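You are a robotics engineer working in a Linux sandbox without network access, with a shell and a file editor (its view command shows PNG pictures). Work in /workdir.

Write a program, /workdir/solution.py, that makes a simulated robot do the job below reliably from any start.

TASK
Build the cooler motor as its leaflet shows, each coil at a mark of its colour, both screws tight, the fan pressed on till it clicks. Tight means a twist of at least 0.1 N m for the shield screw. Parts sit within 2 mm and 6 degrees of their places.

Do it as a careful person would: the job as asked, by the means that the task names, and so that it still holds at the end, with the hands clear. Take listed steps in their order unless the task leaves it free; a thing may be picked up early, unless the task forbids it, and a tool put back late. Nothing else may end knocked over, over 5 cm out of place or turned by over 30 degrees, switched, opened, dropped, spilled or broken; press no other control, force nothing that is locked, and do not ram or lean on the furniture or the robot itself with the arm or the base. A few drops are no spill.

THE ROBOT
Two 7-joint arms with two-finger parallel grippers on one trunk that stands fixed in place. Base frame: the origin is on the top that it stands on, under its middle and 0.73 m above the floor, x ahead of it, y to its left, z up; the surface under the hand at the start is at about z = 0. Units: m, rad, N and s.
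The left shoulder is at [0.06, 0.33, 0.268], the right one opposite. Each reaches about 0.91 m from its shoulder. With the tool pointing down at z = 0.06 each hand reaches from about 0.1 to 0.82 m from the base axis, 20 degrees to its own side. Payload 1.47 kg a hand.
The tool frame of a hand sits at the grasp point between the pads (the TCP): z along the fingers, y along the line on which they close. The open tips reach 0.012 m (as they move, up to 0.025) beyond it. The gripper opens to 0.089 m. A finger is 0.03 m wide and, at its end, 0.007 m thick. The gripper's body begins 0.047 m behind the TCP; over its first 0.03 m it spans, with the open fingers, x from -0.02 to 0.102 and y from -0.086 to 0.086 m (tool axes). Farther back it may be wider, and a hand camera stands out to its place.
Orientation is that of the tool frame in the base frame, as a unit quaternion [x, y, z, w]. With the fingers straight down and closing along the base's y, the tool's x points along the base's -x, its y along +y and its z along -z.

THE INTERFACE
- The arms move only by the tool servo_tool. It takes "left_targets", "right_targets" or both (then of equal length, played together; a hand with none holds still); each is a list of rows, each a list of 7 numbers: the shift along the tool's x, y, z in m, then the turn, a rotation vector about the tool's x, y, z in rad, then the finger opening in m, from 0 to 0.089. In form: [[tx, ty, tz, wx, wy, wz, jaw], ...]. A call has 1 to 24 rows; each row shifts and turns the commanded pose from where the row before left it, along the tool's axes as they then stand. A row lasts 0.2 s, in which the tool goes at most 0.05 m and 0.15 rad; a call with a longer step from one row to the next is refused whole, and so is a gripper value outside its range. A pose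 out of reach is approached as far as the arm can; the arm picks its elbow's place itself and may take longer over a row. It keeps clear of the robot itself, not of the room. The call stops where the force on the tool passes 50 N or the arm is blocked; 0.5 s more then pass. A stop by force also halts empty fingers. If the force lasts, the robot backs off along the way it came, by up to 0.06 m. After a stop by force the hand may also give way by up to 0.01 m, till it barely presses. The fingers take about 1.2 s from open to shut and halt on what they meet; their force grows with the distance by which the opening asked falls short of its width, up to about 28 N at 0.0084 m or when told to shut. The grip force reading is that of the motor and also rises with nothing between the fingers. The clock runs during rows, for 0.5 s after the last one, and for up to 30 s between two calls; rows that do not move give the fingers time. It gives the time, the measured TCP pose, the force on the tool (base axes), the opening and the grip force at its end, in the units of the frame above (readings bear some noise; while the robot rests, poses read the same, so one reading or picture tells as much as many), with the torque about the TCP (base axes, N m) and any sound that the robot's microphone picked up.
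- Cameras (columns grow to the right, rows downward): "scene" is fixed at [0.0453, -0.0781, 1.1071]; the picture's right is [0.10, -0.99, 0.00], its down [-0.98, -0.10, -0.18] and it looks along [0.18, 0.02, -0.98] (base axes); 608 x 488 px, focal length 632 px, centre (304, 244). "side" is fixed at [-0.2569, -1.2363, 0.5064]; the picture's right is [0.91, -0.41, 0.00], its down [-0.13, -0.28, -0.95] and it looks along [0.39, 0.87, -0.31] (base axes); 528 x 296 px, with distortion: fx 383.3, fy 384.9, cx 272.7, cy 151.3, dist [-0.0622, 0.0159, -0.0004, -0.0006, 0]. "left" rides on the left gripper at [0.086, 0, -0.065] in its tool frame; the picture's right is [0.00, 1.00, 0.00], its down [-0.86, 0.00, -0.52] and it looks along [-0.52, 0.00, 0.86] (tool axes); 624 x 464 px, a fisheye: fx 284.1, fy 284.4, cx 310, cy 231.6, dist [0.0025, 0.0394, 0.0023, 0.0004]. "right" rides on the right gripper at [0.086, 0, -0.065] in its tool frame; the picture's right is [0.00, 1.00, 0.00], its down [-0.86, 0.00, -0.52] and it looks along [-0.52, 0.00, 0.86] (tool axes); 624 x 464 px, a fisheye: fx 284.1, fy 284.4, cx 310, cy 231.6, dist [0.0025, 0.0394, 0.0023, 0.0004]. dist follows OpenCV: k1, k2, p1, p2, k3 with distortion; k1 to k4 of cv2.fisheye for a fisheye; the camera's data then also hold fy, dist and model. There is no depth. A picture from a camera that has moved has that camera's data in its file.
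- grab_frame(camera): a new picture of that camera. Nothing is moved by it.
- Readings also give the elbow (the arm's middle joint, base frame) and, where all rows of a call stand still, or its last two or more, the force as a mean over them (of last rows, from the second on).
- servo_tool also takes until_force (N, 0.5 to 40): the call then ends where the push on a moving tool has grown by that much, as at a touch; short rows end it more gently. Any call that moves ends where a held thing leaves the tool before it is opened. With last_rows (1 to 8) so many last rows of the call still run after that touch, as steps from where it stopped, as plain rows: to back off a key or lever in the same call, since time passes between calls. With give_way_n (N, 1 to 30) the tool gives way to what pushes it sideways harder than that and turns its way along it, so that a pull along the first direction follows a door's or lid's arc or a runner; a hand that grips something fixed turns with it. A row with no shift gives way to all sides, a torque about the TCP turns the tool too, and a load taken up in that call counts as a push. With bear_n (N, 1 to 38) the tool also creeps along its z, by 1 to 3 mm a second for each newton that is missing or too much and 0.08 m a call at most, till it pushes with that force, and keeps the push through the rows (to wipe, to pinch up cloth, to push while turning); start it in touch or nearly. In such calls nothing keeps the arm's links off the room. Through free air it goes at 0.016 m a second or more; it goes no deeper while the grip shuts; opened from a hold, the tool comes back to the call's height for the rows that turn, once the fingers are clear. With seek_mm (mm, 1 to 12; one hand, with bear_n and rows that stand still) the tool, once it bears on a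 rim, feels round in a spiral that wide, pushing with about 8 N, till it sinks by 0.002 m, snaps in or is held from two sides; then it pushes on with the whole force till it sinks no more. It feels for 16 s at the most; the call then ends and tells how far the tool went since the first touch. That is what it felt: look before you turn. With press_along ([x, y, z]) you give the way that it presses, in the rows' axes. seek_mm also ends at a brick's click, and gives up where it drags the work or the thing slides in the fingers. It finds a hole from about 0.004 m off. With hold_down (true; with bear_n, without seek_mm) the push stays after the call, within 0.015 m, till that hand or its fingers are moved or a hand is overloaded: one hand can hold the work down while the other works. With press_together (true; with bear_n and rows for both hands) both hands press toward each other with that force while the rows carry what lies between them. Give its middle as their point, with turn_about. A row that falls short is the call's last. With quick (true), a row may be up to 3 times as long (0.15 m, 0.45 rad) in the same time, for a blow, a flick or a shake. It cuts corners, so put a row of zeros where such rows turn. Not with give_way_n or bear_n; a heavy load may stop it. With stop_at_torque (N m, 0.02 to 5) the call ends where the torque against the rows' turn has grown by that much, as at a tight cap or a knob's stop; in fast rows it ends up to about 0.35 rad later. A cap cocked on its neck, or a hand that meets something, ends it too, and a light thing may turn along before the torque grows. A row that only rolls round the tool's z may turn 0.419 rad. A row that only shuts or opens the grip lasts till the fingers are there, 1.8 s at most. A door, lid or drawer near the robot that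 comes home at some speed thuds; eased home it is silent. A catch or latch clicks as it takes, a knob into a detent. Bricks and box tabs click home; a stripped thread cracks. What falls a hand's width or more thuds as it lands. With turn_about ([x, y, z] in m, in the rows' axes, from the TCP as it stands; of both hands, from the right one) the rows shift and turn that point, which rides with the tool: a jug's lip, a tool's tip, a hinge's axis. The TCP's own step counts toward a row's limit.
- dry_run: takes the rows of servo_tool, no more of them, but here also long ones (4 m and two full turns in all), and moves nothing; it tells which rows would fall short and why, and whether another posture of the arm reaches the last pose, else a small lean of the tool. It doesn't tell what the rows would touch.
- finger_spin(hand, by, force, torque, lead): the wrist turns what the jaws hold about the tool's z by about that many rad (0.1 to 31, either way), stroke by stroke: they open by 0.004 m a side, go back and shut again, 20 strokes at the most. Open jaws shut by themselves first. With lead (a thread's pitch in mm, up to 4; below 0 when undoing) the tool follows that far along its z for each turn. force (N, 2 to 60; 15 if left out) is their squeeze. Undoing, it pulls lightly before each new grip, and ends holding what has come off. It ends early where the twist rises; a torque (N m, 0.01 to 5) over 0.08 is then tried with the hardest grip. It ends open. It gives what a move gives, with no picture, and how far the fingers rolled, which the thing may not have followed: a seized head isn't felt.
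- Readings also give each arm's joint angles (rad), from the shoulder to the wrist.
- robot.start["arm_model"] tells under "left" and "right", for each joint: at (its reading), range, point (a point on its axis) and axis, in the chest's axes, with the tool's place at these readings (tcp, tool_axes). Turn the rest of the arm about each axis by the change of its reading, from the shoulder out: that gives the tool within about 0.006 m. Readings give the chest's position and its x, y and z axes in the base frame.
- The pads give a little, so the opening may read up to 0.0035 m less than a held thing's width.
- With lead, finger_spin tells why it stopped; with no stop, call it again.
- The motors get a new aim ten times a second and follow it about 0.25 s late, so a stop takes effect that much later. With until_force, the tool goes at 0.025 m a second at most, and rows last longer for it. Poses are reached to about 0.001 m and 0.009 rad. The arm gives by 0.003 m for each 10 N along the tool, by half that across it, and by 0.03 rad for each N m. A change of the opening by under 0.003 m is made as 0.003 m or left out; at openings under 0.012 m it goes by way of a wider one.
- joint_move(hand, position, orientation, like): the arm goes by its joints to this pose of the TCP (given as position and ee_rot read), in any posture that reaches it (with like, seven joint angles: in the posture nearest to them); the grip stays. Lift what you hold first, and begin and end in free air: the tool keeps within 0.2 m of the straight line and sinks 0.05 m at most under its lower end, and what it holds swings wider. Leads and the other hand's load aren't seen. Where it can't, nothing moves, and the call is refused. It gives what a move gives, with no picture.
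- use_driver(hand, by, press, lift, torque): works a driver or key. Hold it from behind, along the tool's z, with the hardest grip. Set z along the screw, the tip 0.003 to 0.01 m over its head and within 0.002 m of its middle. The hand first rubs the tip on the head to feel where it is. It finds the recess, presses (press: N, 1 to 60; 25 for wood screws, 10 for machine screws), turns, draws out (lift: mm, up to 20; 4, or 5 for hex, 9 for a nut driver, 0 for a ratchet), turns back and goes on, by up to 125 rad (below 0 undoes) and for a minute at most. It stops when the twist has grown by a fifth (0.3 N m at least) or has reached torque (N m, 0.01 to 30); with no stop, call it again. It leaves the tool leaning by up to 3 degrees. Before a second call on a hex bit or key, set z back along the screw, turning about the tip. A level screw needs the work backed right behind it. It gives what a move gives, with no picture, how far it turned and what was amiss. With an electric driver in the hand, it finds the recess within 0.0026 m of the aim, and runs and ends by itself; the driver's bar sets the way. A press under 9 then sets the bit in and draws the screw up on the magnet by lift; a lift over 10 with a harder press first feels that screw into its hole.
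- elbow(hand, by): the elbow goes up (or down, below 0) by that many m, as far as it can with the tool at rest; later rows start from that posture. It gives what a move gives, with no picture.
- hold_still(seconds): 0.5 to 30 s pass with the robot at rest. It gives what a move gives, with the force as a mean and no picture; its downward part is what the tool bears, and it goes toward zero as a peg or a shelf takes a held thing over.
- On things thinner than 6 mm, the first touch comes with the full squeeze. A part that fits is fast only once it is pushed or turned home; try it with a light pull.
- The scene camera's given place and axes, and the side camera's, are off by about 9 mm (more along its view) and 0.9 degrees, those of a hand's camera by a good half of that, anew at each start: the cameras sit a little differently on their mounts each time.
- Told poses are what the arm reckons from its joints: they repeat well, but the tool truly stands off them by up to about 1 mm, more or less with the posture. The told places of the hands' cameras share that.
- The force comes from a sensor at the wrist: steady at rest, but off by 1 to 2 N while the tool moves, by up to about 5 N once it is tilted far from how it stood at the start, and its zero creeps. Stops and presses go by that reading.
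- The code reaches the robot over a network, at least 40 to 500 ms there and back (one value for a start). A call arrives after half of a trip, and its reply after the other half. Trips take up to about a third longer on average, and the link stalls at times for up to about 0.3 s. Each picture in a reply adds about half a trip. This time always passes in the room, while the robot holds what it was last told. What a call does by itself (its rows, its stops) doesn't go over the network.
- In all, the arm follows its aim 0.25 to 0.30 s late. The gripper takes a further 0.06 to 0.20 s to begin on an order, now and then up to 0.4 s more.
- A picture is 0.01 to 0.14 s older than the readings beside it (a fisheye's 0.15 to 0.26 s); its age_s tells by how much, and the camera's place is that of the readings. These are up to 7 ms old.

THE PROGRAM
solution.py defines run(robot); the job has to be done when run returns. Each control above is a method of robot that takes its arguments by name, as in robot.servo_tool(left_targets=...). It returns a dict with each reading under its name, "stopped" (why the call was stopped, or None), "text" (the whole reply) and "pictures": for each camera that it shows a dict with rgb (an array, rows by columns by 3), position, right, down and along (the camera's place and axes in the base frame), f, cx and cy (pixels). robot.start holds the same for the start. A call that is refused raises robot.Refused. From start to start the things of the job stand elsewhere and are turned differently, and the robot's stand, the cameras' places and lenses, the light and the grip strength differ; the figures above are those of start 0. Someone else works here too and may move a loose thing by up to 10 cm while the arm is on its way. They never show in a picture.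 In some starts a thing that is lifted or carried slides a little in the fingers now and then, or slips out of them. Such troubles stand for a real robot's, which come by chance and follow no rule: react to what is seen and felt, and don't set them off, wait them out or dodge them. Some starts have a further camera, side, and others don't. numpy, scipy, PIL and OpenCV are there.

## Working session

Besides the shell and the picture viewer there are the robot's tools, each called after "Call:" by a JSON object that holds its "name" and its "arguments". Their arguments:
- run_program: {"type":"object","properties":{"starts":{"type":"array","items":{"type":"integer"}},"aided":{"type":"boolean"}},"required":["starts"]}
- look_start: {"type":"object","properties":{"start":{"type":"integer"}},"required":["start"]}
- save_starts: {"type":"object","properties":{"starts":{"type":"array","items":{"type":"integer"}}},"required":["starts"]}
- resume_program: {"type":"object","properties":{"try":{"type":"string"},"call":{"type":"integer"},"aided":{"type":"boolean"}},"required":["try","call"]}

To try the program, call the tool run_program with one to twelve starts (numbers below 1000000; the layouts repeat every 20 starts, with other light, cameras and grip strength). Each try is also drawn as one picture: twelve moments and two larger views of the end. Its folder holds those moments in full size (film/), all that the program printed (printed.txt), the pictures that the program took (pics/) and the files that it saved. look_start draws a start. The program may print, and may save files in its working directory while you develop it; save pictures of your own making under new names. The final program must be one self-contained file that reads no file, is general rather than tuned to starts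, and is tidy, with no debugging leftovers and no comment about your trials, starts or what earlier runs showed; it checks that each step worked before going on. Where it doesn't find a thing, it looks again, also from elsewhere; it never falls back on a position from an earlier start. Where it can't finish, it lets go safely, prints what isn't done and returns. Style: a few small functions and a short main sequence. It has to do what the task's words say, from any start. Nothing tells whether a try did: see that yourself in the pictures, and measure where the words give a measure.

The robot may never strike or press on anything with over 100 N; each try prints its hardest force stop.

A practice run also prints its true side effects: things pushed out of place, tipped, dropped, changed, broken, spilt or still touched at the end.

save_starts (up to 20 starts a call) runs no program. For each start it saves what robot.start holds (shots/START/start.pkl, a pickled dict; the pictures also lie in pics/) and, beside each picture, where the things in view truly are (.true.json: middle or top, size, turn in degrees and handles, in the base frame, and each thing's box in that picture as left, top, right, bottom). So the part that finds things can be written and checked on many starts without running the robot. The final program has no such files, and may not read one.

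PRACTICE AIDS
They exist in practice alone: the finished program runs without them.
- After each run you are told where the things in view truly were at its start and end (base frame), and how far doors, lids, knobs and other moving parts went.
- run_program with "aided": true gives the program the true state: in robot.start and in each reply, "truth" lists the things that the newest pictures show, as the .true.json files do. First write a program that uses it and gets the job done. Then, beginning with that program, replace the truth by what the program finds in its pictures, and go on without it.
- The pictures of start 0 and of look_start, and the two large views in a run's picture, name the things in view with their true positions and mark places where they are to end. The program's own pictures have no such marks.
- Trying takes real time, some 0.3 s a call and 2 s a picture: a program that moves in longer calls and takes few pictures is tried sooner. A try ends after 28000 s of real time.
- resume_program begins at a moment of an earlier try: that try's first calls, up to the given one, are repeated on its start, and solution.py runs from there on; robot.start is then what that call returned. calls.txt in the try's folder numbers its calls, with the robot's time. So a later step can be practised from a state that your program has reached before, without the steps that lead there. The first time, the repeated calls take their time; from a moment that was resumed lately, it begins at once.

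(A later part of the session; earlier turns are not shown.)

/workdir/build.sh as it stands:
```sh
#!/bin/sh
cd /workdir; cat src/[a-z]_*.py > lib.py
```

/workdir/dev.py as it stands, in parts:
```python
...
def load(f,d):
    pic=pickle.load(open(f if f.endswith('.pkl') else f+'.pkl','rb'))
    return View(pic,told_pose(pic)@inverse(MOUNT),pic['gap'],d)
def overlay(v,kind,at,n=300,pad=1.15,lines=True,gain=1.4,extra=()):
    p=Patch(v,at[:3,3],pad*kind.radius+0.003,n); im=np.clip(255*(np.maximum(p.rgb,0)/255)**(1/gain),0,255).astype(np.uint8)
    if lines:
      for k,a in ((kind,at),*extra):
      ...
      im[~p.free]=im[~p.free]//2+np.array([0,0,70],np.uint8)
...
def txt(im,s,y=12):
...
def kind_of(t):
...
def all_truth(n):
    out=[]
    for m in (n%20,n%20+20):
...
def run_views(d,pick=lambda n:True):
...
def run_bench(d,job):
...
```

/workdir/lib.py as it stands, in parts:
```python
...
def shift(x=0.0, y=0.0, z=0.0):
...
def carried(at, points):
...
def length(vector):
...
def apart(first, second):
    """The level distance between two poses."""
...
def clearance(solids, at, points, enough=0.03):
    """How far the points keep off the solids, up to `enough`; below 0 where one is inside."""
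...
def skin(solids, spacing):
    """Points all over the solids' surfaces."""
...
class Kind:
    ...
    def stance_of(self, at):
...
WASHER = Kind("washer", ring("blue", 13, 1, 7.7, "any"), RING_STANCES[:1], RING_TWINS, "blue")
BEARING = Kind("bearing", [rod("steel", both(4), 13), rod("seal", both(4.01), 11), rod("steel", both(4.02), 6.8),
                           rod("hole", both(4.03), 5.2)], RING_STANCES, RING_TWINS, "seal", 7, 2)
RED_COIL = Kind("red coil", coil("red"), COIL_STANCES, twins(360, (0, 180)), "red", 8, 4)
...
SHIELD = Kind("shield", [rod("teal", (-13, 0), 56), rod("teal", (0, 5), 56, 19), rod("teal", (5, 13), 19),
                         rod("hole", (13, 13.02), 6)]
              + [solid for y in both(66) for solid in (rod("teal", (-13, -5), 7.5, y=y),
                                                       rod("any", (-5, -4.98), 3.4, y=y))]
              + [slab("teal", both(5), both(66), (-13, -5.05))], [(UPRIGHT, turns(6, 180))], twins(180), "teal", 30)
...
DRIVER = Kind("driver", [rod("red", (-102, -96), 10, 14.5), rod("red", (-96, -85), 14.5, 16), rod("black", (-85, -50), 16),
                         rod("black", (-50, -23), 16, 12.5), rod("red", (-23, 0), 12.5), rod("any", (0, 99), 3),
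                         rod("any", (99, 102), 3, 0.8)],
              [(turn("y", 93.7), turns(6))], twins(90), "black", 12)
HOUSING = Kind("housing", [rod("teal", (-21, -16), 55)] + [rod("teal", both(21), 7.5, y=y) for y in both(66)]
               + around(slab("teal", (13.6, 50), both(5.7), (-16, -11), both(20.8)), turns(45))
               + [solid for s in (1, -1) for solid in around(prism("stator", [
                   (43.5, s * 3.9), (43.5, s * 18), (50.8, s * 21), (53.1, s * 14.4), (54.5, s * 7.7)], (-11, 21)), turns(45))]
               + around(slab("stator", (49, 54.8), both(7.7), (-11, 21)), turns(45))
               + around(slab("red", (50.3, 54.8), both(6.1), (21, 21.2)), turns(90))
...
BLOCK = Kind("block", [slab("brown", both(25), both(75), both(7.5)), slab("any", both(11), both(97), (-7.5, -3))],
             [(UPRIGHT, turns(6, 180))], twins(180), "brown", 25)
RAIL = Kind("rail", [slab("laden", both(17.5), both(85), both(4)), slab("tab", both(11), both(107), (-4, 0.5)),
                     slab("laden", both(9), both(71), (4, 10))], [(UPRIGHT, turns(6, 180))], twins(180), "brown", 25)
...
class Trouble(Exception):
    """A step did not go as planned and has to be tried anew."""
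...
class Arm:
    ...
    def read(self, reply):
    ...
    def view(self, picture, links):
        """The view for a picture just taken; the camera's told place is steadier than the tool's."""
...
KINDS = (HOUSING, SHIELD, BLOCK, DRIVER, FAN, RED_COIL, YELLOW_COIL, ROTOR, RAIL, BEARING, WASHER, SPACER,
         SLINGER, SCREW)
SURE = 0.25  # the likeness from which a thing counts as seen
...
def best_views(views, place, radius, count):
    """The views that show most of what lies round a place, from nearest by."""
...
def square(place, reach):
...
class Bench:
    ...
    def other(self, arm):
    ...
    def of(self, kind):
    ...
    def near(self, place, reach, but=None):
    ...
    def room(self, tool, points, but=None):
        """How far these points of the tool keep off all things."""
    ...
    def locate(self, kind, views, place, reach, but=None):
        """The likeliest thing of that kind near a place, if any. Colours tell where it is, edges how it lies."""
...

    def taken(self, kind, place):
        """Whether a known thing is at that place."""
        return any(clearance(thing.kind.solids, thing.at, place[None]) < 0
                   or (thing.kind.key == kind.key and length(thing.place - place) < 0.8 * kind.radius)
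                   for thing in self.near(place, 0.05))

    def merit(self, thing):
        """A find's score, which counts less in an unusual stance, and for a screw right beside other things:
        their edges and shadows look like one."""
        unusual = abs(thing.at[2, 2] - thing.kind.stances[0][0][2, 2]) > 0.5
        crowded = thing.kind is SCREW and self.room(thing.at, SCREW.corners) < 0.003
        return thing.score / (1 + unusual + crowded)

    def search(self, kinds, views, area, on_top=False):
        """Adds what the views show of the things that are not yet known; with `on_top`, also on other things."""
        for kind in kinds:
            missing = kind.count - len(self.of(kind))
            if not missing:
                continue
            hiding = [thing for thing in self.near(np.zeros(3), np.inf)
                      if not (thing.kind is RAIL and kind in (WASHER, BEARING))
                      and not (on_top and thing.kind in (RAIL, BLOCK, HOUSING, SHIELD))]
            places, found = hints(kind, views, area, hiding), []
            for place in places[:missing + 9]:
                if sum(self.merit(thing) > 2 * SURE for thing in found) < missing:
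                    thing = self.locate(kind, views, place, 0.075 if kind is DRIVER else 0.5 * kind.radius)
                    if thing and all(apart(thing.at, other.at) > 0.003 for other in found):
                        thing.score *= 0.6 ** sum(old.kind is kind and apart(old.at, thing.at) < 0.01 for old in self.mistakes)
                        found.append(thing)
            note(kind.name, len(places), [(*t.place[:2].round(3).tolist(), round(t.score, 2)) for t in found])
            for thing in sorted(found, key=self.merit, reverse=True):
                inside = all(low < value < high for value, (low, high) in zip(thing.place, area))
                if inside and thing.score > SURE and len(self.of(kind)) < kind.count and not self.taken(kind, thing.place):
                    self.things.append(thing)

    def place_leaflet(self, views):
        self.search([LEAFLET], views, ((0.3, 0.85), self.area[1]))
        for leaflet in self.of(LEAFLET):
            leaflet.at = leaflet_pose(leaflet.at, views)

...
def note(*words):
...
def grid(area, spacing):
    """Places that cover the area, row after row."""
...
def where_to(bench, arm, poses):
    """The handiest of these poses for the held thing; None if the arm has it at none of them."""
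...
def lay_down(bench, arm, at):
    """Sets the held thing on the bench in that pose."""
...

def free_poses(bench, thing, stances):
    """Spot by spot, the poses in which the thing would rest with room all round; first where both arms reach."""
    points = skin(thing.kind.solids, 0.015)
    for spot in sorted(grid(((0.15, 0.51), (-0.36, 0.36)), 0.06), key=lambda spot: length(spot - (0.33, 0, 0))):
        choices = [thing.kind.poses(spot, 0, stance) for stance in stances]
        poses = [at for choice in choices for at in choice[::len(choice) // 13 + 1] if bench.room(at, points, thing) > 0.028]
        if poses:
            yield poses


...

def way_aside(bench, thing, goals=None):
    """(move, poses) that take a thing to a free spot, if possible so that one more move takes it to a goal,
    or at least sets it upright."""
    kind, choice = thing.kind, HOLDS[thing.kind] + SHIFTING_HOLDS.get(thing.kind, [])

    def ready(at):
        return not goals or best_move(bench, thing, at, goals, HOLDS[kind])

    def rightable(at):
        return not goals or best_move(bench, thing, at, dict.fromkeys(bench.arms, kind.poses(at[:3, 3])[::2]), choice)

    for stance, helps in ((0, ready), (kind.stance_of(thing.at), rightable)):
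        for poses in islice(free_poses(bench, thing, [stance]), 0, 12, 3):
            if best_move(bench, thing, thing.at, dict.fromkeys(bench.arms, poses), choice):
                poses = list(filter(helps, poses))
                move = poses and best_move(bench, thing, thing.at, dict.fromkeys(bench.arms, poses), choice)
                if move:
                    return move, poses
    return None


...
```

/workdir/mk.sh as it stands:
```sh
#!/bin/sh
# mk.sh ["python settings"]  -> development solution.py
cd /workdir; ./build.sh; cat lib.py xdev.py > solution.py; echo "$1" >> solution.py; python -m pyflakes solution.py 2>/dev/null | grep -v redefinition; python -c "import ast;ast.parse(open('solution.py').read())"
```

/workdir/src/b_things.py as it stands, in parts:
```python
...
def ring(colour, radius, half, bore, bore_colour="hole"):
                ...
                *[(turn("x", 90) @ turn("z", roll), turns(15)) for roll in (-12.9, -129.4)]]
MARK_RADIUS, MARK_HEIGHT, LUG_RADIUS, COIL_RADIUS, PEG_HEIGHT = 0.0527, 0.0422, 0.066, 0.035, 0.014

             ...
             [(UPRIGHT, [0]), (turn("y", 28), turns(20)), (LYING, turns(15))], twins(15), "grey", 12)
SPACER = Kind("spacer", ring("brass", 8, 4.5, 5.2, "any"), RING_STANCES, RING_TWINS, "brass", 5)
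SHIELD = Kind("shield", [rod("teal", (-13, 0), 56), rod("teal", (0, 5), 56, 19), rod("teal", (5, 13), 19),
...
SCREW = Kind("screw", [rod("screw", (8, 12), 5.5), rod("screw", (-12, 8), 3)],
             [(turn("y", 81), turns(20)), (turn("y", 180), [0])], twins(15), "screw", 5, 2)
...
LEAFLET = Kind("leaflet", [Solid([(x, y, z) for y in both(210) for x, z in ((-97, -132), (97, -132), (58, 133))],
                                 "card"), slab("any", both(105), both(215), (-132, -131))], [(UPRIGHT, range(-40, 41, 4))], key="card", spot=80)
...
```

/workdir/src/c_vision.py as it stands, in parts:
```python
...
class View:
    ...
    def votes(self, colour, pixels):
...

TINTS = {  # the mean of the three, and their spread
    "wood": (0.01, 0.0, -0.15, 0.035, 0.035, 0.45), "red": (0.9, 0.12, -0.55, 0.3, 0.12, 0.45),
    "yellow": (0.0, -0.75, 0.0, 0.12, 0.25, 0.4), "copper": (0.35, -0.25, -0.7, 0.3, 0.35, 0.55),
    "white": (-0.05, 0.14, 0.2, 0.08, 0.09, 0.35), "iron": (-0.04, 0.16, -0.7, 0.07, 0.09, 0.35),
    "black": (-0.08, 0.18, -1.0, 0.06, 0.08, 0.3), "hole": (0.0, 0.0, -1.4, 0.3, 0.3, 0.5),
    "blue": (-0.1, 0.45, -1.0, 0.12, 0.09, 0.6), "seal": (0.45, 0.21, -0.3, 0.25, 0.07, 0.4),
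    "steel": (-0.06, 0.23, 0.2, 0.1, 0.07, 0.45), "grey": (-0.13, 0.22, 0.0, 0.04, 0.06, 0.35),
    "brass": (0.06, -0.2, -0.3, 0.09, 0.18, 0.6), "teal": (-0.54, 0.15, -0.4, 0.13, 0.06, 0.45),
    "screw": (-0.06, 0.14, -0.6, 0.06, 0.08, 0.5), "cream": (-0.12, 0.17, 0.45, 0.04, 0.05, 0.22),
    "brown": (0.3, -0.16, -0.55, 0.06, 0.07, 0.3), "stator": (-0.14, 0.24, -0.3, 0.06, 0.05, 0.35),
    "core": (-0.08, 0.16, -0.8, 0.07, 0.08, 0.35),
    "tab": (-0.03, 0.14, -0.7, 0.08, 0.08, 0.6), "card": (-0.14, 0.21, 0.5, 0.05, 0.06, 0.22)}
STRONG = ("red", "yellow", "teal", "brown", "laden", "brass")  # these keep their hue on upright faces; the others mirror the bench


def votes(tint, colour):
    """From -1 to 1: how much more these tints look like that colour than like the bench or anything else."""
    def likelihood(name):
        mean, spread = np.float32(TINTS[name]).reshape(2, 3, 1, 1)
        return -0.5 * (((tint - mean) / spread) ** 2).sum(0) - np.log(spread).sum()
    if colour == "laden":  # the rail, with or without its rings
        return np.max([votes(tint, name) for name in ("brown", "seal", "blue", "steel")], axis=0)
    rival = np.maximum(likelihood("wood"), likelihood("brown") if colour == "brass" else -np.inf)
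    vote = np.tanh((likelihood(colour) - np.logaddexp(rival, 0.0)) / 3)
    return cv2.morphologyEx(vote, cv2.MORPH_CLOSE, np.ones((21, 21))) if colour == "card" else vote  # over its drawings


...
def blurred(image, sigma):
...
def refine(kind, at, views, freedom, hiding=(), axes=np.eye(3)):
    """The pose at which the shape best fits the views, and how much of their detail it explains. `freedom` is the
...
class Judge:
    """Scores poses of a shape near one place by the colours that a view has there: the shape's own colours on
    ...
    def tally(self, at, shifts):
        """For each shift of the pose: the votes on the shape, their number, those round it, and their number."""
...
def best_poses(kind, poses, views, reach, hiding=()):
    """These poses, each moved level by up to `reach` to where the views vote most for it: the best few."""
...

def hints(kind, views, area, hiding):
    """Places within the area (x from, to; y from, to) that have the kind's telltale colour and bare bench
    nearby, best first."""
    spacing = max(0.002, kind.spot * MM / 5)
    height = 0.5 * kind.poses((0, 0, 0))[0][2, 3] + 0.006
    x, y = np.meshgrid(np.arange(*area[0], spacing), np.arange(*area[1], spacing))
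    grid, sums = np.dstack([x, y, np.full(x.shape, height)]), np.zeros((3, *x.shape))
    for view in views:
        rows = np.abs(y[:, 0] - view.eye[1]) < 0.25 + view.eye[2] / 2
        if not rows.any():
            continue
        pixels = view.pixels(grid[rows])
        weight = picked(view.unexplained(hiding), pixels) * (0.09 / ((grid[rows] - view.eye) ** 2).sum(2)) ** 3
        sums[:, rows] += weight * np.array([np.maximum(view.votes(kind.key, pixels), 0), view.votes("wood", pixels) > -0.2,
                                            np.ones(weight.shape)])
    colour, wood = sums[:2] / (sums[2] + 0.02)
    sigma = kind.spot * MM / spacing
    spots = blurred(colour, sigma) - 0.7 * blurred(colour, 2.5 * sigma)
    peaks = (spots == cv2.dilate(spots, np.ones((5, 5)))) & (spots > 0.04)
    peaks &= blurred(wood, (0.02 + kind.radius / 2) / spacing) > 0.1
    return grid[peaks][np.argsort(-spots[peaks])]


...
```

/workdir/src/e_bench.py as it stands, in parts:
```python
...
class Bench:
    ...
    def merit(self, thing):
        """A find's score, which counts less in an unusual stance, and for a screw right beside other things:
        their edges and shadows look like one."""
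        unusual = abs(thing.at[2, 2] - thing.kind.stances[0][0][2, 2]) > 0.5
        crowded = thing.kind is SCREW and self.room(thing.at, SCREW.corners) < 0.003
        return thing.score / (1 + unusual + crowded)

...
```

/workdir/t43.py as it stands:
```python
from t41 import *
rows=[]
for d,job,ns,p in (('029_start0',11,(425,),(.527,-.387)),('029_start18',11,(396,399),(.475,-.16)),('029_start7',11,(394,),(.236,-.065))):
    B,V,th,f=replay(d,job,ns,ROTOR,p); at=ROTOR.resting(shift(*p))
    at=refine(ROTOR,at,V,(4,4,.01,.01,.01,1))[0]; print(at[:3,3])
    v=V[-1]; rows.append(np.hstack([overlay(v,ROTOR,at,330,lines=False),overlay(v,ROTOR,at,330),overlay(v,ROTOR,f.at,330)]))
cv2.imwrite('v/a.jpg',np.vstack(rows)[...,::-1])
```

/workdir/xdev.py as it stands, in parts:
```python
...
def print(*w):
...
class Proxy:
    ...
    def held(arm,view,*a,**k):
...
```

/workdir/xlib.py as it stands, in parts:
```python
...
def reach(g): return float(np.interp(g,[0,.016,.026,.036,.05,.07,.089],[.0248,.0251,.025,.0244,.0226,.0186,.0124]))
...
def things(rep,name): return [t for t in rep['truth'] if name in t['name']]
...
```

```bash
cd /workdir; python - <<'E'
import re
p='src/c_vision.py'; s=open(p).read()
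old=s[s.index('TINTS = {'):s.index('def votes(tint')]
s=s.replace(old,'''TINTS = {  # the mean of the three, and their spread
    "wood": (0.01, 0.0, -0.15, 0.035, 0.035, 0.45), "red": (1.0, 0.08, -0.65, 0.3, 0.13, 0.5),
    "yellow": (0.02, -0.85, 0.0, 0.12, 0.25, 0.4), "copper": (0.42, -0.28, -0.8, 0.25, 0.3, 0.55),
    "white": (-0.07, 0.15, 0.25, 0.08, 0.09, 0.35), "iron": (-0.07, 0.18, -0.65, 0.07, 0.09, 0.4),
    "black": (-0.08, 0.18, -1.0, 0.06, 0.08, 0.3), "hole": (0.0, 0.0, -1.4, 0.3, 0.3, 0.5),
    "blue": (-0.1, 0.45, -1.0, 0.12, 0.09, 0.6), "seal": (0.45, 0.21, -0.3, 0.25, 0.07, 0.4),
    "steel": (-0.06, 0.23, 0.2, 0.1, 0.07, 0.45), "grey": (-0.14, 0.23, 0.15, 0.04, 0.06, 0.35),
    "brass": (0.06, -0.2, -0.3, 0.09, 0.18, 0.6), "teal": (-0.54, 0.15, -0.4, 0.13, 0.06, 0.45),
    "screw": (-0.06, 0.14, -0.6, 0.06, 0.08, 0.5), "cream": (-0.12, 0.17, 0.45, 0.04, 0.05, 0.22),
    "brown": (0.3, -0.16, -0.55, 0.06, 0.07, 0.3), "stator": (-0.14, 0.24, -0.3, 0.06, 0.05, 0.35),
    "core": (-0.07, 0.15, -0.85, 0.06, 0.07, 0.35), "tab": (-0.03, 0.14, -0.7, 0.08, 0.08, 0.6),
    "card": (-0.14, 0.21, 0.5, 0.05, 0.06, 0.22)}
STRONG = ("red", "yellow", "teal", "brown", "laden", "brass", "core")  # on upright faces the others mirror the bench


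''')
s=s.replace('''    if colour == "laden":''','''    if colour == "other":
        return -votes(tint, "wood")
    if colour == "laden":''')
s=s.replace('''def hints(kind, views, area, hiding):
    """Places within the area (x from, to; y from, to) that have the kind's telltale colour and bare bench
    nearby, best first."""''','''def hints(kind, colour, views, area, hiding):
    """Places within the area (x from, to; y from, to) that have a spot of that colour and bare bench nearby,
    best first."""''')
s=s.replace('''np.maximum(view.votes(kind.key, pixels), 0), view.votes("wood", pixels) > -0.2,''','''np.maximum(view.votes(colour, pixels), 0), view.votes("wood", pixels) > -0.2,''')
s=s.replace('''    colour, wood = sums[:2] / (sums[2] + 0.02)''','''    share, wood = sums[:2] / (sums[2] + 0.02)''').replace('blurred(colour, sigma) - 0.7 * blurred(colour, 2.5 * sigma)','blurred(share, sigma) - 0.7 * blurred(share, 2.5 * sigma)')
open(p,'w').write(s)
p='src/e_bench.py'; s=open(p).read()
old=s[s.index('    def taken('):s.index('    def merit(')]
s=s.replace(old,'''    def taken(self, found):
        """Whether a known thing is where this one seems to be."""
        return any(clearance(thing.kind.solids, thing.at, found.place[None]) < 0
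                   or clearance(thing.kind.solids, thing.at, carried(found.at, found.kind.corners)) < -0.008
                   or (thing.kind.key == found.kind.key and apart(thing.at, found.at) < 0.8 * found.kind.radius)
                   for thing in self.near(found.place, 0.05))

''')
old=s[s.index('    def search('):s.index('    def place_leaflet(')]
s=s.replace(old,'''    def search(self, kinds, views, area, on_top=False):
        """Adds what the views show of the things that are not yet known; with `on_top`, also on other things.
        A thing that has toppled may hide its telltale colour, so any unexplained spot is tried in the end."""
        for kind, colour in [(kind, kind.key) for kind in kinds] + [(kind, "other") for kind in kinds if kind.radius < 0.06]:
            missing = kind.count - len(self.of(kind))
            if not missing:
                continue
            hiding = [thing for thing in self.near(np.zeros(3), np.inf)
                      if not (thing.kind is RAIL and kind in (WASHER, BEARING))
                      and not (on_top and thing.kind in (RAIL, BLOCK, HOUSING, SHIELD) and colour != "other")]
            places, found = hints(kind, colour, views, area, hiding), []
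            for place in places[:missing + 9]:
                if sum(self.merit(thing) > 2 * SURE for thing in found) < missing:
                    thing = self.locate(kind, views, place, 0.075 if kind is DRIVER else 0.5 * kind.radius)
                    if thing and not self.taken(thing) and all(apart(thing.at, other.at) > 0.003 for other in found):
                        thing.score *= 0.7 ** sum(old.kind is kind and apart(old.at, thing.at) < 0.01 for old in self.mistakes)
                        found.append(thing)
            note(kind.name, colour, len(places), [(*t.place[:2].round(3).tolist(), round(t.score, 2)) for t in found])
            for thing in sorted(found, key=self.merit, reverse=True):
                inside = all(low < value < high for value, (low, high) in zip(thing.place, area))
                if inside and thing.score > SURE and len(self.of(kind)) < kind.count and not self.taken(thing):
                    self.things.append(thing)

''')
open(p,'w').write(s)
p='src/g_handling.py'; s=open(p).read()
s=s.replace('''    for stance, helps in ((0, ready), (kind.stance_of(thing.at), rightable)):
        for poses in islice(free_poses(bench, thing, [stance]), 0, 12, 3):''','''    for stance, helps in [(0, ready)] + [(stance, rightable) for stance in reversed(range(min(len(kind.stances), 4)))]:
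        for poses in islice(free_poses(bench, thing, [stance]), 0, 12, 3):''')
open(p,'w').write(s)
E
./build.sh; cat > t47.py <<'E'
# re-run the search for fallen coils
from dev import *
import lib; lib.DEBUG=True
for d,a,b,job,p in (('029_start2',126,134,3,(.201,.061)),('029_start13',191,200,5,(.17,-.189))):
    B=run_bench(d,job); V=run_views(d,lambda n:a<=n<=b); B.things=[t for t in V[-1].things if t.score]
    t0=time.time(); B.search([RED_COIL],V,square(p,.18),on_top=True); print(len(V),B.things[-1].kind.name,B.things[-1].place,B.things[-1].at[2,:3],time.time()-t0)
E
python t47.py 2>&1 | cut -c1-200 | head -50; python t43.py | cut -c1-200 | head -30
```

```text
       red coil [0.228 0.103 0.013] -64 [-1. -0. -0.] 0.58 0.6 4542
       red coil [0.228 0.103 0.013] -68 [-1. -0. -0.] 0.61 0.6 4493
    red coil red 5 [(0.228, 0.103, 0.6)]
4 red coil [0.2282 0.1027 0.0133] [-0.9997 -0.0191 -0.013 ] 11.919311285018921
       red coil [ 0.136 -0.17   0.013] -80 [-1.  0. -0.] 0.57 0.57 5410
       red coil [ 0.136 -0.17   0.013] -85 [-1.  0. -0.] 0.56 0.57 5447
    red coil red 3 [(0.136, -0.17, 0.57)]
4 red coil [ 0.1365 -0.1699  0.0133] [-0.9996  0.026  -0.0134] 3.6835906505584717
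029_start0 (425,) [ 0.5254 -0.3868  0.0422] [425]
       rotor [ 0.526 -0.386  0.042] -1 [ 0. -0.  1.] 0.81 0.82 2295
found (array([ 0.5256, -0.3865,  0.0422]), 0.8202509011459611, [0.82]) ['post', 'leaflet', 'block']
[ 0.5258 -0.3864  0.0422]
029_start18 (396, 399) [ 0.4735 -0.156   0.0405] [396, 399]
       rotor [ 0.474 -0.159  0.042] 4 [-0. -0.  1.] 0.82 0.87 3333
       rotor [ 0.476 -0.163  0.04 ] -79 [-0.5 -0.   0.9] 0.64 0.6 1608
found (array([ 0.4745, -0.1591,  0.0422]), 0.8655114398080757, [0.84, 0.85]) ['post', 'leaflet', 'housing', 'block', 'yellow coil']
[ 0.4748 -0.1592  0.0422]
029_start7 (394,) [ 0.2359 -0.0652  0.0422] [394]
       rotor [ 0.236 -0.065  0.042] -1 [ 0. -0.  1.] 0.83 0.85 1940
found (array([ 0.2357, -0.0651,  0.0422]), 0.8492511598194217, [0.85]) ['post', "arm's column", 'housing', 'rail', 'slinger']
[ 0.2357 -0.065   0.0422]
```

```bash
cd /workdir; python - <<'E'
p='src/g_handling.py'; s=open(p).read()
s=s.replace('''    for stance, helps in [(0, ready)] + [(stance, rightable) for stance in reversed(range(min(len(kind.stances), 4)))]:
        for poses in islice(free_poses(bench, thing, [stance]), 0, 12, 3):''','''    for stance, helps in ((0, ready), (min(kind.stance_of(thing.at), ON_ITS_SIDE), rightable)):
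        for poses in islice(free_poses(bench, thing, stance), 0, 12, 3):''')
old=s[s.index('def free_poses('):s.index('def way_aside(')]
s=s.replace(old,'''def free_poses(bench, thing, stance):
    """Spot by spot, the poses in which the thing would rest with room all round; first where both arms reach."""
    points = skin(thing.kind.solids, 0.015)
    for spot in sorted(grid(((0.15, 0.51), (-0.36, 0.36)), 0.06), key=lambda spot: length(spot - (0.33, 0, 0))):
        choice = thing.kind.poses(spot, 0, stance)
        poses = [at for at in choice[::len(choice) // 13 + 1] if bench.room(at, points, thing) > 0.028]
        if poses:
            yield poses


def set_aside(bench, arm):
    for stance in range(len(arm.held.kind.stances)):
        for poses in free_poses(bench, arm.held, stance):
            at = where_to(bench, arm, poses)
            if at is not None:
                return lay_down(bench, arm, at)
    raise Trouble(f"there is no spot for the {arm.held.kind.name}")


''')
open(p,'w').write(s)
p='src/b_things.py'; s=open(p).read()
s=s.replace('''MARK_RADIUS, MARK_HEIGHT''','''ON_ITS_SIDE = 3  # the last of these in which a coil is set down
MARK_RADIUS, MARK_HEIGHT''',1)
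open(p,'w').write(s)
E
./build.sh; cat > t48.py <<'E'
# survey replay against truth
from dev import *
import lib,sys
LOG=[]; lib.note=lambda *a: LOG.append(a)
for d in sys.argv[1:]:
    n=int(d.split('start')[1]); st=next(s for s in pickle.load(open(f'runs/{d}/states.pkl','rb')) if s['done']==1)
    B=run_bench(d,1); V=run_views(d,lambda k:0<k<=st['n']); 
    for v in V: v.offset=B.arms[v.side=='right'].offset
    B.things=[t for t in B.things if t.kind in (HOUSING,LEAFLET)]; t0=time.time(); LOG.clear(); B.search(KINDS,V,B.area)
    T=all_truth(n); out=[]
    for th in B.things:
        c=[t for t in T if kind_of(t) is th.kind]
        if c:
            e=min(length(th.place-t['centre']) for t in c)*1e3
            if e>3.5 or th.score<.35: out.append(f'{th.kind.name} {th.place[:2].round(2)} e{e:.0f} s{th.score:.2f}')
        elif th.kind not in (HOUSING,LEAFLET,RAIL,BLOCK): out.append(f'({th.kind.name[:3]} {th.score:.2f})')
    print(d,round(time.time()-t0),'missing',[k.name for k in KINDS if len(B.of(k))<k.count],out,[l for l in LOG if l[1]=='other'],flush=True)
E
(python t48.py 029_start16 029_start0 029_start2 029_start5 > o1.txt 2>&1 &); python t48.py 029_start7 029_start10 029_start13 029_start18 2>&1 | cut -c1-420; sleep 20; cut -c1-420 o1.txt
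```

```text
029_start7 71 missing [] ['(dri 0.65)', '(fan 0.81)', 'spacer [ 0.3  -0.28] e1 s0.29', 'screw [ 0.59 -0.23] e4 s0.51', 'screw [ 0.61 -0.33] e99 s0.45'] []
029_start10 61 missing [] ['(dri 0.63)', '(fan 0.78)', 'screw [ 0.48 -0.1 ] e135 s0.58', 'screw [ 0.35 -0.16] e4 s0.34'] []
029_start13 59 missing [] ['(dri 0.66)', '(fan 0.73)', 'screw [ 0.45 -0.35] e157 s0.44'] []
029_start18 50 missing ['spacer'] ['(dri 0.59)', '(fan 0.79)', 'screw [ 0.4  -0.46] e140 s0.52'] [('spacer', 'other', 31, [(0.112, -0.264, 0.15)])]
029_start16 73 missing [] ['(dri 0.51)', '(fan 0.71)', 'spacer [0.19 0.02] e2 s0.35', 'screw [ 0.44 -0.2 ] e127 s0.74'] []
029_start0 62 missing [] ['(dri 0.65)', '(fan 0.77)', 'screw [ 0.39 -0.45] e185 s0.36'] []
029_start2 52 missing [] ['(dri 0.62)', '(fan 0.79)', 'yellow coil [0.39 0.29] e1 s0.28', 'spacer [0.23 0.01] e1 s0.33', 'screw [ 0.39 -0.16] e119 s0.44'] []
029_start5 66 missing ['spacer'] ['(dri 0.60)', '(fan 0.77)', 'screw [ 0.52 -0.36] e136 s0.34', 'screw [0.53 0.09] e389 s0.46'] [('spacer', 'other', 31, [(0.142, -0.111, 0.22)])]
```

```bash
cd /workdir; cat > t49.py <<'E'
from dev import *
import sys
rows=[]
for s in (0,2,5,7,10,13,16,18):
    d=f'029_start{s}'; B=run_bench(d,1); V=run_views(d,lambda k:0<k<=62)
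    for v in V: v.offset=B.arms[v.side=='right'].offset
    t=next(t for t in all_truth(s) if kind_of(t) is SPACER); at=shift(*t['centre'][:2],.0045); vs=best_views(V,at[:3,3],.01,3)
    hid=[x for x in B.near(at[:3,3],.08) if x.kind is not SPACER]
    at=refine(SPACER,best_poses(SPACER,[at],vs[:2],.003,hid)[0],vs[:2],(2,2,.01,.01,.01,1),hid)[0]; ims=[]
    for v in vs[:2]:
        T=Judge(SPACER,v,at[:3,3],hid).tally(at,np.zeros((1,3))).ravel()
        ims+=[txt(overlay(v,SPACER,at,170,pad=1.5,lines=False,gain=1.1),f'{s} {length(v.eye-at[:3,3]):.2f} {T[0]/(T[1]+10):.2f} {T[2]/(T[3]+10):.2f}'),overlay(v,SPACER,at,170,pad=1.5,gain=1.1)]
    rows.append(np.hstack(ims))
cv2.imwrite('v/a.jpg',np.vstack([np.hstack(rows[i:i+2]) for i in range(0,8,2)])[...,::-1])
E
python t49.py; grep -h "^  [0-9 ]* s[pc]" runs/029_start{5,18}/log.txt | cut -c1-220 | head
```

```text
  59 spacer 6 [(0.142, -0.111, 0.23)]
  59 screw 17 [(0.411, -0.28, 0.39), (0.518, -0.362, 0.4), (0.534, 0.107, 0.45), (0.534, 0.084, 0.46), (0.347, -0.034, 0.22), (0.39, -0.126, 0.1), (0.243, -0.429, 0.25), (0.388, -0.138, 0.13), (0.044, 0.271, 0.22)]
  59 screw [ 0.5183 -0.3623  0.0048] 164 0.14 0.4
  59 screw [0.5344 0.0836 0.0048] -79 0.15 0.46
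  59 spacer 5 [(0.112, -0.264, 0.16), (0.463, -0.145, -0.14)]
  59 screw 15 [(0.389, -0.315, 0.54), (0.398, -0.458, 0.53)]
  59 screw [ 0.3885 -0.3151  0.0048] 85 0.16 0.54
  59 screw [ 0.3981 -0.4582  0.0048] 63 0.17 0.53
```

View /workdir/v/a.jpg

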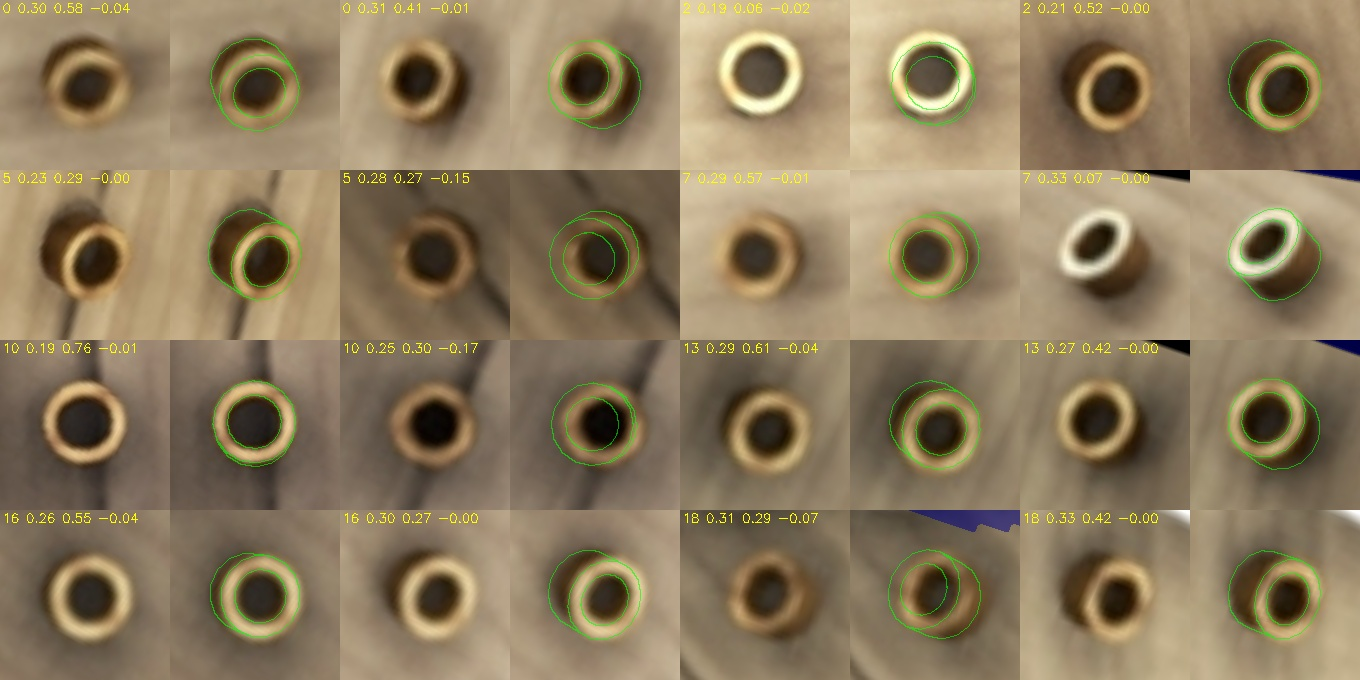

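```bash
cd /workdir; grep -h -E "^ +[0-9]+ (leaflet|housing) \[ ?0" runs/029_start*/log.txt | cut -c1-100; cat > t50.py <<'E'
from dev import *
d='029_start5'; B=run_bench(d,1); V=run_views(d,lambda k:0<k<=62)
for v in V: v.offset=B.arms[v.side=='right'].offset
ims=[]
for th in B.of(SCREW):
    for v in best_views(V,th.place,.01,2): ims.append(overlay(v,SCREW,th.at,300,pad=3,extra=[(LEAFLET,B.of(LEAFLET)[0].at)]))
cv2.imwrite('v/a.jpg',np.hstack(ims)[...,::-1])
E
python t50.py
```

```text
  59 leaflet [ 0.6312 -0.088   0.132 ] 1 1.0 0.87
  59 housing [ 0.3547 -0.0893  0.021 ] 0 1.0 0.28
  60 leaflet [0.6295 0.0108 0.132 ] 0 1.0 0.83
  60 housing [0.3533 0.0107 0.021 ] 0 1.0 0.44
  61 leaflet [ 0.6312 -0.2894  0.132 ] 1 1.0 0.79
  61 housing [ 0.3555 -0.2912  0.021 ] 0 1.0 0.31
  59 leaflet [ 0.6296 -0.0851  0.132 ] 0 1.0 0.81
  59 housing [ 0.3541 -0.0905  0.021 ] 0 1.0 0.59
  59 leaflet [ 0.6256 -0.0955  0.132 ] 1 1.0 0.75
  59 housing [ 0.3548 -0.0899  0.021 ] 0 1.0 0.46
  60 leaflet [0.6306 0.0081 0.132 ] 0 1.0 0.88
  60 housing [0.3538 0.0101 0.021 ] 0 1.0 0.72
  59 leaflet [ 0.6313 -0.092   0.132 ] -1 1.0 0.79
  59 housing [ 0.3554 -0.0908  0.021 ] 0 1.0 0.61
  60 leaflet [0.6302 0.004  0.132 ] 0 1.0 0.79
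  60 housing [0.3553 0.0092 0.021 ] 0 1.0 0.54
```

View /workdir/v/a.jpg

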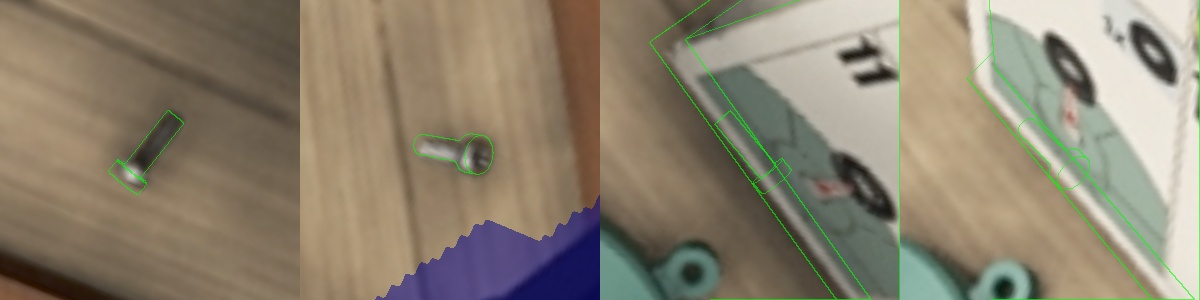

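```bash
cd /workdir; python - <<'E'
p='src/c_vision.py'; s=open(p).read()
s=s.replace('''    if colour == "laden":''','''    if colour == "hole":  # darker than all round it
        return np.tanh(4 * (cv2.morphologyEx(tint[2], cv2.MORPH_BLACKHAT, np.ones((31, 31))) - 0.3))
    if colour == "laden":''')
s=s.replace(''' "hole": (0.0, 0.0, -1.4, 0.3, 0.3, 0.5),\n''',''' "card": (-0.14, 0.21, 0.5, 0.05, 0.06, 0.22),\n''').replace(''',
    "card": (-0.14, 0.21, 0.5, 0.05, 0.06, 0.22)}''','}')
open(p,'w').write(s)
p='src/b_things.py'; s=open(p).read()
s=s.replace('ring("brass", 8, 4.5, 5.2, "any")','ring("brass", 8, 4.5, 5.2)')
open(p,'w').write(s)
p='src/e_bench.py'; s=open(p).read()
s=s.replace('''crowded = thing.kind is SCREW and self.room(thing.at, SCREW.corners) < 0.003''','''crowded = thing.kind is SCREW and max(1 - self.room(thing.at, SCREW.corners, thing) / 0.003, 0)''')
s=s.replace('''found.kind.corners)) < -0.008''','''found.kind.corners)) < -0.3 * found.kind.radius''')
open(p,'w').write(s)
E
./build.sh; sed -i "s/th.score<.35/th.score<.35 or th.kind in (SPACER,BEARING)/" t48.py; (python t48.py 029_start16 029_start0 029_start2 029_start5 > o1.txt 2>&1 &); python t48.py 029_start7 029_start10 029_start13 029_start18 2>&1 | cut -c1-420; sleep 20; cut -c1-420 o1.txt
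```

```text
029_start7 52 missing [] ['(dri 0.65)', '(fan 0.81)', 'bearing [ 0.24 -0.28] e0 s0.82', 'bearing [ 0.24 -0.23] e1 s0.80', 'spacer [ 0.3  -0.28] e1 s0.45', 'screw [ 0.59 -0.23] e4 s0.51', 'screw [ 0.61 -0.33] e99 s0.45'] []
029_start10 52 missing [] ['(dri 0.63)', '(fan 0.78)', 'bearing [ 0.24 -0.23] e1 s0.80', 'bearing [ 0.24 -0.28] e1 s0.80', 'spacer [ 0.34 -0.12] e2 s0.61', 'screw [ 0.48 -0.1 ] e135 s0.58', 'screw [ 0.35 -0.16] e4 s0.34'] []
029_start13 57 missing [] ['(dri 0.66)', '(fan 0.73)', 'bearing [ 0.24 -0.58] e1 s0.79', 'bearing [ 0.24 -0.53] e1 s0.68', 'spacer [ 0.21 -0.09] e1 s0.55', 'screw [ 0.45 -0.35] e157 s0.44'] []
029_start18 49 missing [] ['(dri 0.59)', '(fan 0.79)', 'bearing [ 0.24 -0.38] e0 s0.79', 'bearing [ 0.24 -0.33] e0 s0.77', 'spacer [ 0.11 -0.26] e1 s0.30', 'screw [ 0.4  -0.46] e140 s0.52'] []
029_start16 53 missing [] ['(dri 0.51)', '(fan 0.71)', 'bearing [ 0.24 -0.38] e1 s0.83', 'bearing [ 0.24 -0.33] e1 s0.80', 'spacer [0.19 0.02] e2 s0.49', 'screw [ 0.44 -0.2 ] e127 s0.74'] []
029_start0 49 missing [] ['(dri 0.65)', '(fan 0.77)', 'bearing [ 0.24 -0.38] e1 s0.71', 'bearing [ 0.24 -0.33] e1 s0.69', 'spacer [ 0.17 -0.46] e1 s0.52', 'screw [ 0.39 -0.45] e185 s0.36'] []
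029_start2 49 missing [] ['(dri 0.62)', '(fan 0.79)', 'yellow coil [0.39 0.29] e1 s0.28', 'bearing [ 0.24 -0.23] e1 s0.75', 'bearing [ 0.24 -0.28] e1 s0.69', 'spacer [0.23 0.01] e1 s0.45', 'screw [ 0.39 -0.16] e119 s0.44'] []
029_start5 65 missing [] ['(dri 0.60)', '(fan 0.77)', 'bearing [ 0.24 -0.33] e1 s0.56', 'bearing [ 0.24 -0.38] e1 s0.48', 'spacer [ 0.14 -0.11] e3 s0.39', 'screw [ 0.52 -0.36] e136 s0.34', 'screw [0.53 0.11] e409 s0.45'] []
```

```bash
cd /workdir; cat > t50.py <<'E'
from dev import *
d='029_start5'; B=run_bench(d,1); V=run_views(d,lambda k:0<k<=62)
for v in V: v.offset=B.arms[v.side=='right'].offset
ims=[]; B.things=[t for t in B.things if t.kind is not SCREW]
for p in ((.411,-.28,0),(.534,.107,0)):
    th=B.locate(SCREW,V,np.array(p),.006); print(th.place,th.score,B.merit(th),B.room(th.at,SCREW.corners),th.at[2,2])
    for v in best_views(V,th.place,.01,2): ims.append(overlay(v,SCREW,th.at,300,pad=3,extra=[(t.kind,t.at) for t in B.near(th.place,.02)]))
cv2.imwrite('v/a.jpg',np.hstack(ims)[...,::-1])
E
python t50.py
```

```text
[ 0.4105 -0.2796  0.0048] 0.37840762004825795 0.15148548354591473 -0.0014939382544908453 0.15269980033593064
[0.5343 0.107  0.0048] 0.4526903014941693 0.2103497548631127 -0.00045625142452049294 0.14287553943791503
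```

View /workdir/v/a.jpg

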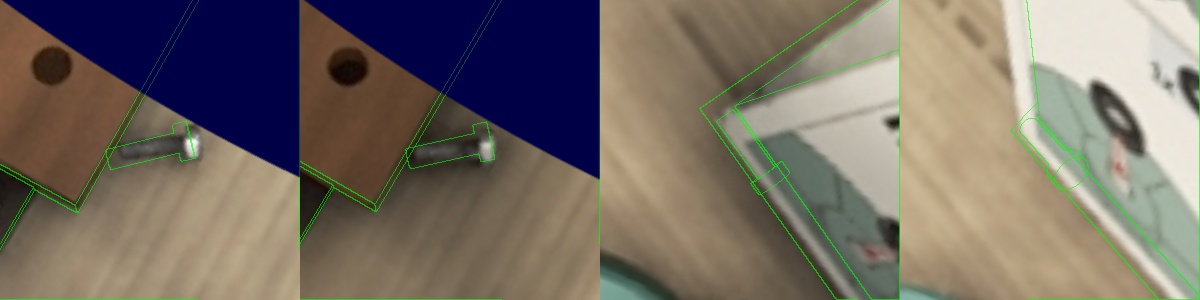

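```bash
cd /workdir; python - <<'E'
p='src/e_bench.py'; s=open(p).read()
s=s.replace('''max(1 - self.room(thing.at, SCREW.corners, thing) / 0.003, 0)''','''max(2 - self.room(thing.at, np.zeros((1, 3)), thing) / 0.004, 0)''')
open(p,'w').write(s)
E
for s in 0 5 7 18; do grep "===== job 11" runs/029_start$s/log.txt; grep -c REFUSED runs/029_start$s/log.txt; done; sed -n '418,424p' runs/029_start0/calls.txt | cut -c1-150; for s in 0 5 7 18 2 10 13 16; do echo $s $(grep -c " seek " runs/029_start$s/log.txt) $(grep " proud " runs/029_start$s/log.txt | awk '{printf "%s ",$3}'); done; grep -h "50 N\|passed its limit" runs/029_start{2,7}/log.txt | cut -c1-200 | head
```

```text
 420 ===== job 11 t 1041.0 real 1599 cpu 242
0
 355 ===== job 11 t 746.1 real 1266 cpu 217
0
 390 ===== job 11 t 903.1 real 1434 cpu 227
0
 391 ===== job 11 t 919.8 real 1459 cpu 223
0
418 1036.3 s servo_tool
419 1039.8 s servo_tool
420 1041.0 s servo_tool
421 1042.4 s servo_tool
422 1044.1 s servo_tool
423 1047.8 s joint_move
424 1049.9 s joint_move
0 2 0.7 -0.2 0.3 0.2 0.3 0.4 0.1 0.5 0.3 0.2
5 1 0.6 0.0 0.7 0.6 0.6 0.5 0.8 0.7 0.5 0.7
7 1 0.2 -0.5 0.1 0.2 0.3 0.2 0.2 0.2 0.2 0.3
18 1 0.7 0.1 0.6 0.6 0.2 0.4 0.2 1.0 0.8 0.8
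2 0 0.5 0.0 0.4 0.6
10 0 -0.2 -1.0 -0.2 -0.4 -0.3
13 3 0.3 -0.5 0.6 0.3 0.8
16 1 0.3 -0.6 0.2 0.2 0.6
  79    . servo_tool l ['stopped in row 8 (left hand): the force on the tool passed its limit at 50 N (the readings are from after the stop); the commanded pose is now the mea'] [ 0.3 -0.6  0.8]
 136    . servo_tool r ['stopped in row 1 (right hand): the force on the tool passed its limit at 50 N (the readings are from after the stop); the commanded pose is now the me'] [-0.2 -0.3  0. ]
```

```bash
cd /workdir; python lg.py 029_start2 72 86 | cut -c1-200 | head -20; python lg.py 029_start7 126 140 | cut -c1-200 | head -20; for s in 0 5 18 10 13 16; do python lg.py 029_start$s 62 90 'track|held|confirm|move|gap' | cut -c1-120 | tr '\n' ';' | cut -c1-500; echo; done
```

```text
72 track housing [0.8 0.8] [0.7 0. -0.1 -0. -0. -0.4] 0.0
72 held washer [0.1 0.2 -1.3 0.2 -0.1 0.5] | [0.3 -0.1 1.4] yaw 148.0 -45 tilt 1
75 track housing [0.71 0.71] [0.2 -0.2 -0.4 0. 0. 0.] 0.0
75 held washer [-0. 0.1 -1.2 -0. 0. -0.5] | [-0. 0.4 0.5] yaw 148.0 -45 tilt 1
79 . servo_tool l ['row 8 (left) 50 N ; the commanded pose is now the mea'] [0.3 -0.6 0.8]
79 left 0.6 [0.3 -0.4]
85 . servo_tool l touch@13 [-0.1 -0.1 0.5]
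85 proud 0.5
86 ===== job 2 t 244.8 real 565 cpu 122

127 track housing [0.82 0.82] [-0.3 -0.8 0.3 -0. -0. 0.2] 0.0
127 held red coil [-0. -0.3 -1.4 -0.4 -0. 0.4] | [-0.4 0.9 -0.9] yaw 180.0 179 tilt 1
130 track housing [0.81 0.81] [-0.1 0.2 -0.2 -0. -0. 0.1] 0.0
130 held red coil [-0. -0.1 0.5 -0.2 -0. 0.4] | [0.1 0.8 -0.5] yaw -179.0 180 tilt 1
133 . servo_tool r touch@15 [-1.1 2.5 -1.9]
133 left 12.6 [-0.8 0.2]
134 . servo_tool r touch@9 [-0.3 1.4 -1.6]
134 left 5.8 [-0.4 0.4]
135 . servo_tool r touch@7 [-0.5 1.3 -1.2]
135 left 0.6 [-0.3 0.7]
136 . servo_tool r ['row 1 (right) 50 N ; the commanded pose is now the me'] [-0.2 -0.3 0.]
 | [0.8 -0. -0.] yaw -90.0 59 tilt 0 | [0.6 -0.3 -0.] yaw -90.0 66 tilt 0 | [0.3 -0.7 -0.1] yaw -126.0 29 tilt 0 | [0.6 ;79 . servo_tool r touch@7 [0. 0.4 0.9];79 left -1.7 [0.4 0.2];85 . servo_tool r touch@13 [0. -0.1 0.1];85 proud 0.7;86 ===== job 2 t 251.9 real 585 cpu 123 | [1.1 -0.5 -0.] yaw -90.0 -7 tilt 0;

 | [0.3 0.8 -0.] yaw -90.0 75 tilt 0 | [0.1 0.7 -0.] yaw -90.0 67 tilt 0 | [0.3 1.1 0.6] yaw -112.0 46 tilt 0 | [0.9 1.4;79 left -2.4 [0.2 -0.2];85 . servo_tool r touch@11 [-0.9 0.1 0.3];85 proud 0.6;86 ===== job 2 t 229.9 real 591 cpu 131 | [0.5 0.1 -0.] yaw -90.0 1 tilt 0;

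 | [1.1 0.1 -0.] yaw -90.0 62 tilt 0 | [1.1 -0. -0.] yaw -90.0 68 tilt 0 | [0.3 0.4 -0.8] yaw -156.0 0 tilt 0 | [0.6 -0.;79 left -1.9 [0.8 0.1];85 . servo_tool r touch@12 [0.5 -0.3 1.1];85 proud 0.7;86 ===== job 2 t 257.0 real 600 cpu 126 | [1.2 -0.4 -0.] yaw -90.0 -17 tilt 0;

 | [0.3 -0.9 -0.] yaw -90.0 77 tilt 0 | [0.2 -1.1 -0.] yaw -90.0 81 tilt 0 | [0.4 -1.3 1.3] yaw 145.0 -45 tilt 0 | [0.1 ;79 . servo_tool l touch@7 [0.1 0.3 1.];79 left -2.6 [0.4 -0.1];85 . servo_tool l touch@14 [0.1 -0.2 0.6];85 proud -0.2;86 ===== job 2 t 270.8 real 605 cpu 127 | [-0.3 -2. -0.] yaw -90.0 38 tilt 0;

 | [-0.1 0.1 -0.] yaw -90.0 -75 tilt 0 | [0.1 0.7 -0.] yaw -90.0 -72 tilt 0 | [-0.6 1.4 0.3] yaw -3.0 15 tilt 0 | [-1.3 ;81 left -2.1 [-0.1 0.1];87 . servo_tool r touch@13 [0.6 0.5 0.2];87 proud 0.3;88 ===== job 2 t 232.5 real 565 cpu 132;

 | [0.7 2.1 -0.] yaw -90.0 73 tilt 0 | [0.9 1.8 -0.] yaw -90.0 75 tilt 0 | [2.2 1.8 0.9] yaw -121.0 46 tilt 0 | [2.5 1.3;79 left -2.5 [0.3 -0.5];85 . servo_tool r touch@12 [0.2 -0.5 0.3];85 proud 0.3;86 ===== job 2 t 247.3 real 600 cpu 133 | [1.5 1.5 -0.] yaw -90.0 -20 tilt 0;
```

```bash
cd /workdir; ./mk.sh "STOP=99; MAXT=5; RESUME=('029_start0',11)"
```

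```text
(no output)
```

Call:
{"name": "resume_program", "arguments": {"try": "029_start0", "call": 420, "aided": true}}

```text
start 0: the program ran to its end; ended at 1429 s after 172 calls; force stops 0; side effects: cm screw is still touched; picture: runs/030_start0/film.png
truly, at the start (base frame, m): blued spring washer middle [0.24, -0.272, 0.015], turned -90.0 degrees; sealed motor bearing middle [0.24, -0.327, 0.018], turned -90.0 degrees; red pole coil middle [0.259, 0.05, 0.02], turned -99.0 degrees; yellow pole coil middle [0.316, 0.023, 0.02], turned -43.0 degrees; red pole coil middle [0.092, 0.008, 0.02], turned -97.0 degrees; yellow pole coil middle [0.289, 0.103, 0.02], turned -35.0 degrees; red pole coil middle [0.155, 0.179, 0.02], turned -37.0 degrees; yellow pole coil middle [0.307, 0.202, 0.02], turned -12.0 degrees; red pole coil middle [0.163, 0.232, 0.02], turned 83.0 degrees; yellow pole coil middle [0.224, 0.175, 0.02], turned -178.0 degrees; cage rotor middle [0.527, -0.387, 0.042], turned -80.0 degrees; brass rotor spacer middle [0.171, -0.457, 0.005], turned -79.0 degrees; sealed motor bearing middle [0.24, -0.383, 0.018], turned -90.0 degrees; upper motor shield middle [0.435, 0.075, 0.013], turned -10.0 degrees; black water slinger middle [0.483, -0.156, 0.003], turned -38.0 degrees; shield screw middle [0.334, -0.278, 0.004], turned 94.0 degrees
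truly, at the end (base frame, m): blued spring washer middle [0.353, -0.09, 0.005], turned -125.0 degrees; sealed motor bearing middle [0.353, -0.091, 0.057], turned -39.0 degrees; red pole coil middle [0.389, -0.09, 0.03], turned 0.0 degrees; yellow pole coil middle [0.378, -0.065, 0.03], turned 45.0 degrees; red pole coil middle [0.353, -0.126, 0.03], turned -89.0 degrees; yellow pole coil middle [0.327, -0.116, 0.03], turned -136.0 degrees; red pole coil middle [0.353, -0.055, 0.03], turned 90.0 degrees; yellow pole coil middle [0.378, -0.116, 0.03], turned -44.0 degrees; red pole coil middle [0.317, -0.091, 0.03], turned -179.0 degrees; yellow pole coil middle [0.327, -0.065, 0.03], turned 135.0 degrees; cage rotor middle [0.353, -0.091, 0.049], turned -37.0 degrees; brass rotor spacer middle [0.353, -0.091, 0.049], turned 22.0 degrees; sealed motor bearing middle [0.353, -0.091, 0.01], turned -39.0 degrees; upper motor shield middle [0.353, -0.091, 0.055], turned -88.0 degrees; black water slinger middle [0.483, -0.156, 0.003], turned -38.0 degrees; shield screw middle [0.372, 0.124, 0.144], turned -96.0 degrees
564 the screw stands -5.6 mm off its seat; trying again
588 the right hand was held up; trying again
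591 the right hand was held up; trying again
592 the right arm finds no way; trying again
592 the right arm finds no way; trying again
calls 592 t 1428.3 real 660
```

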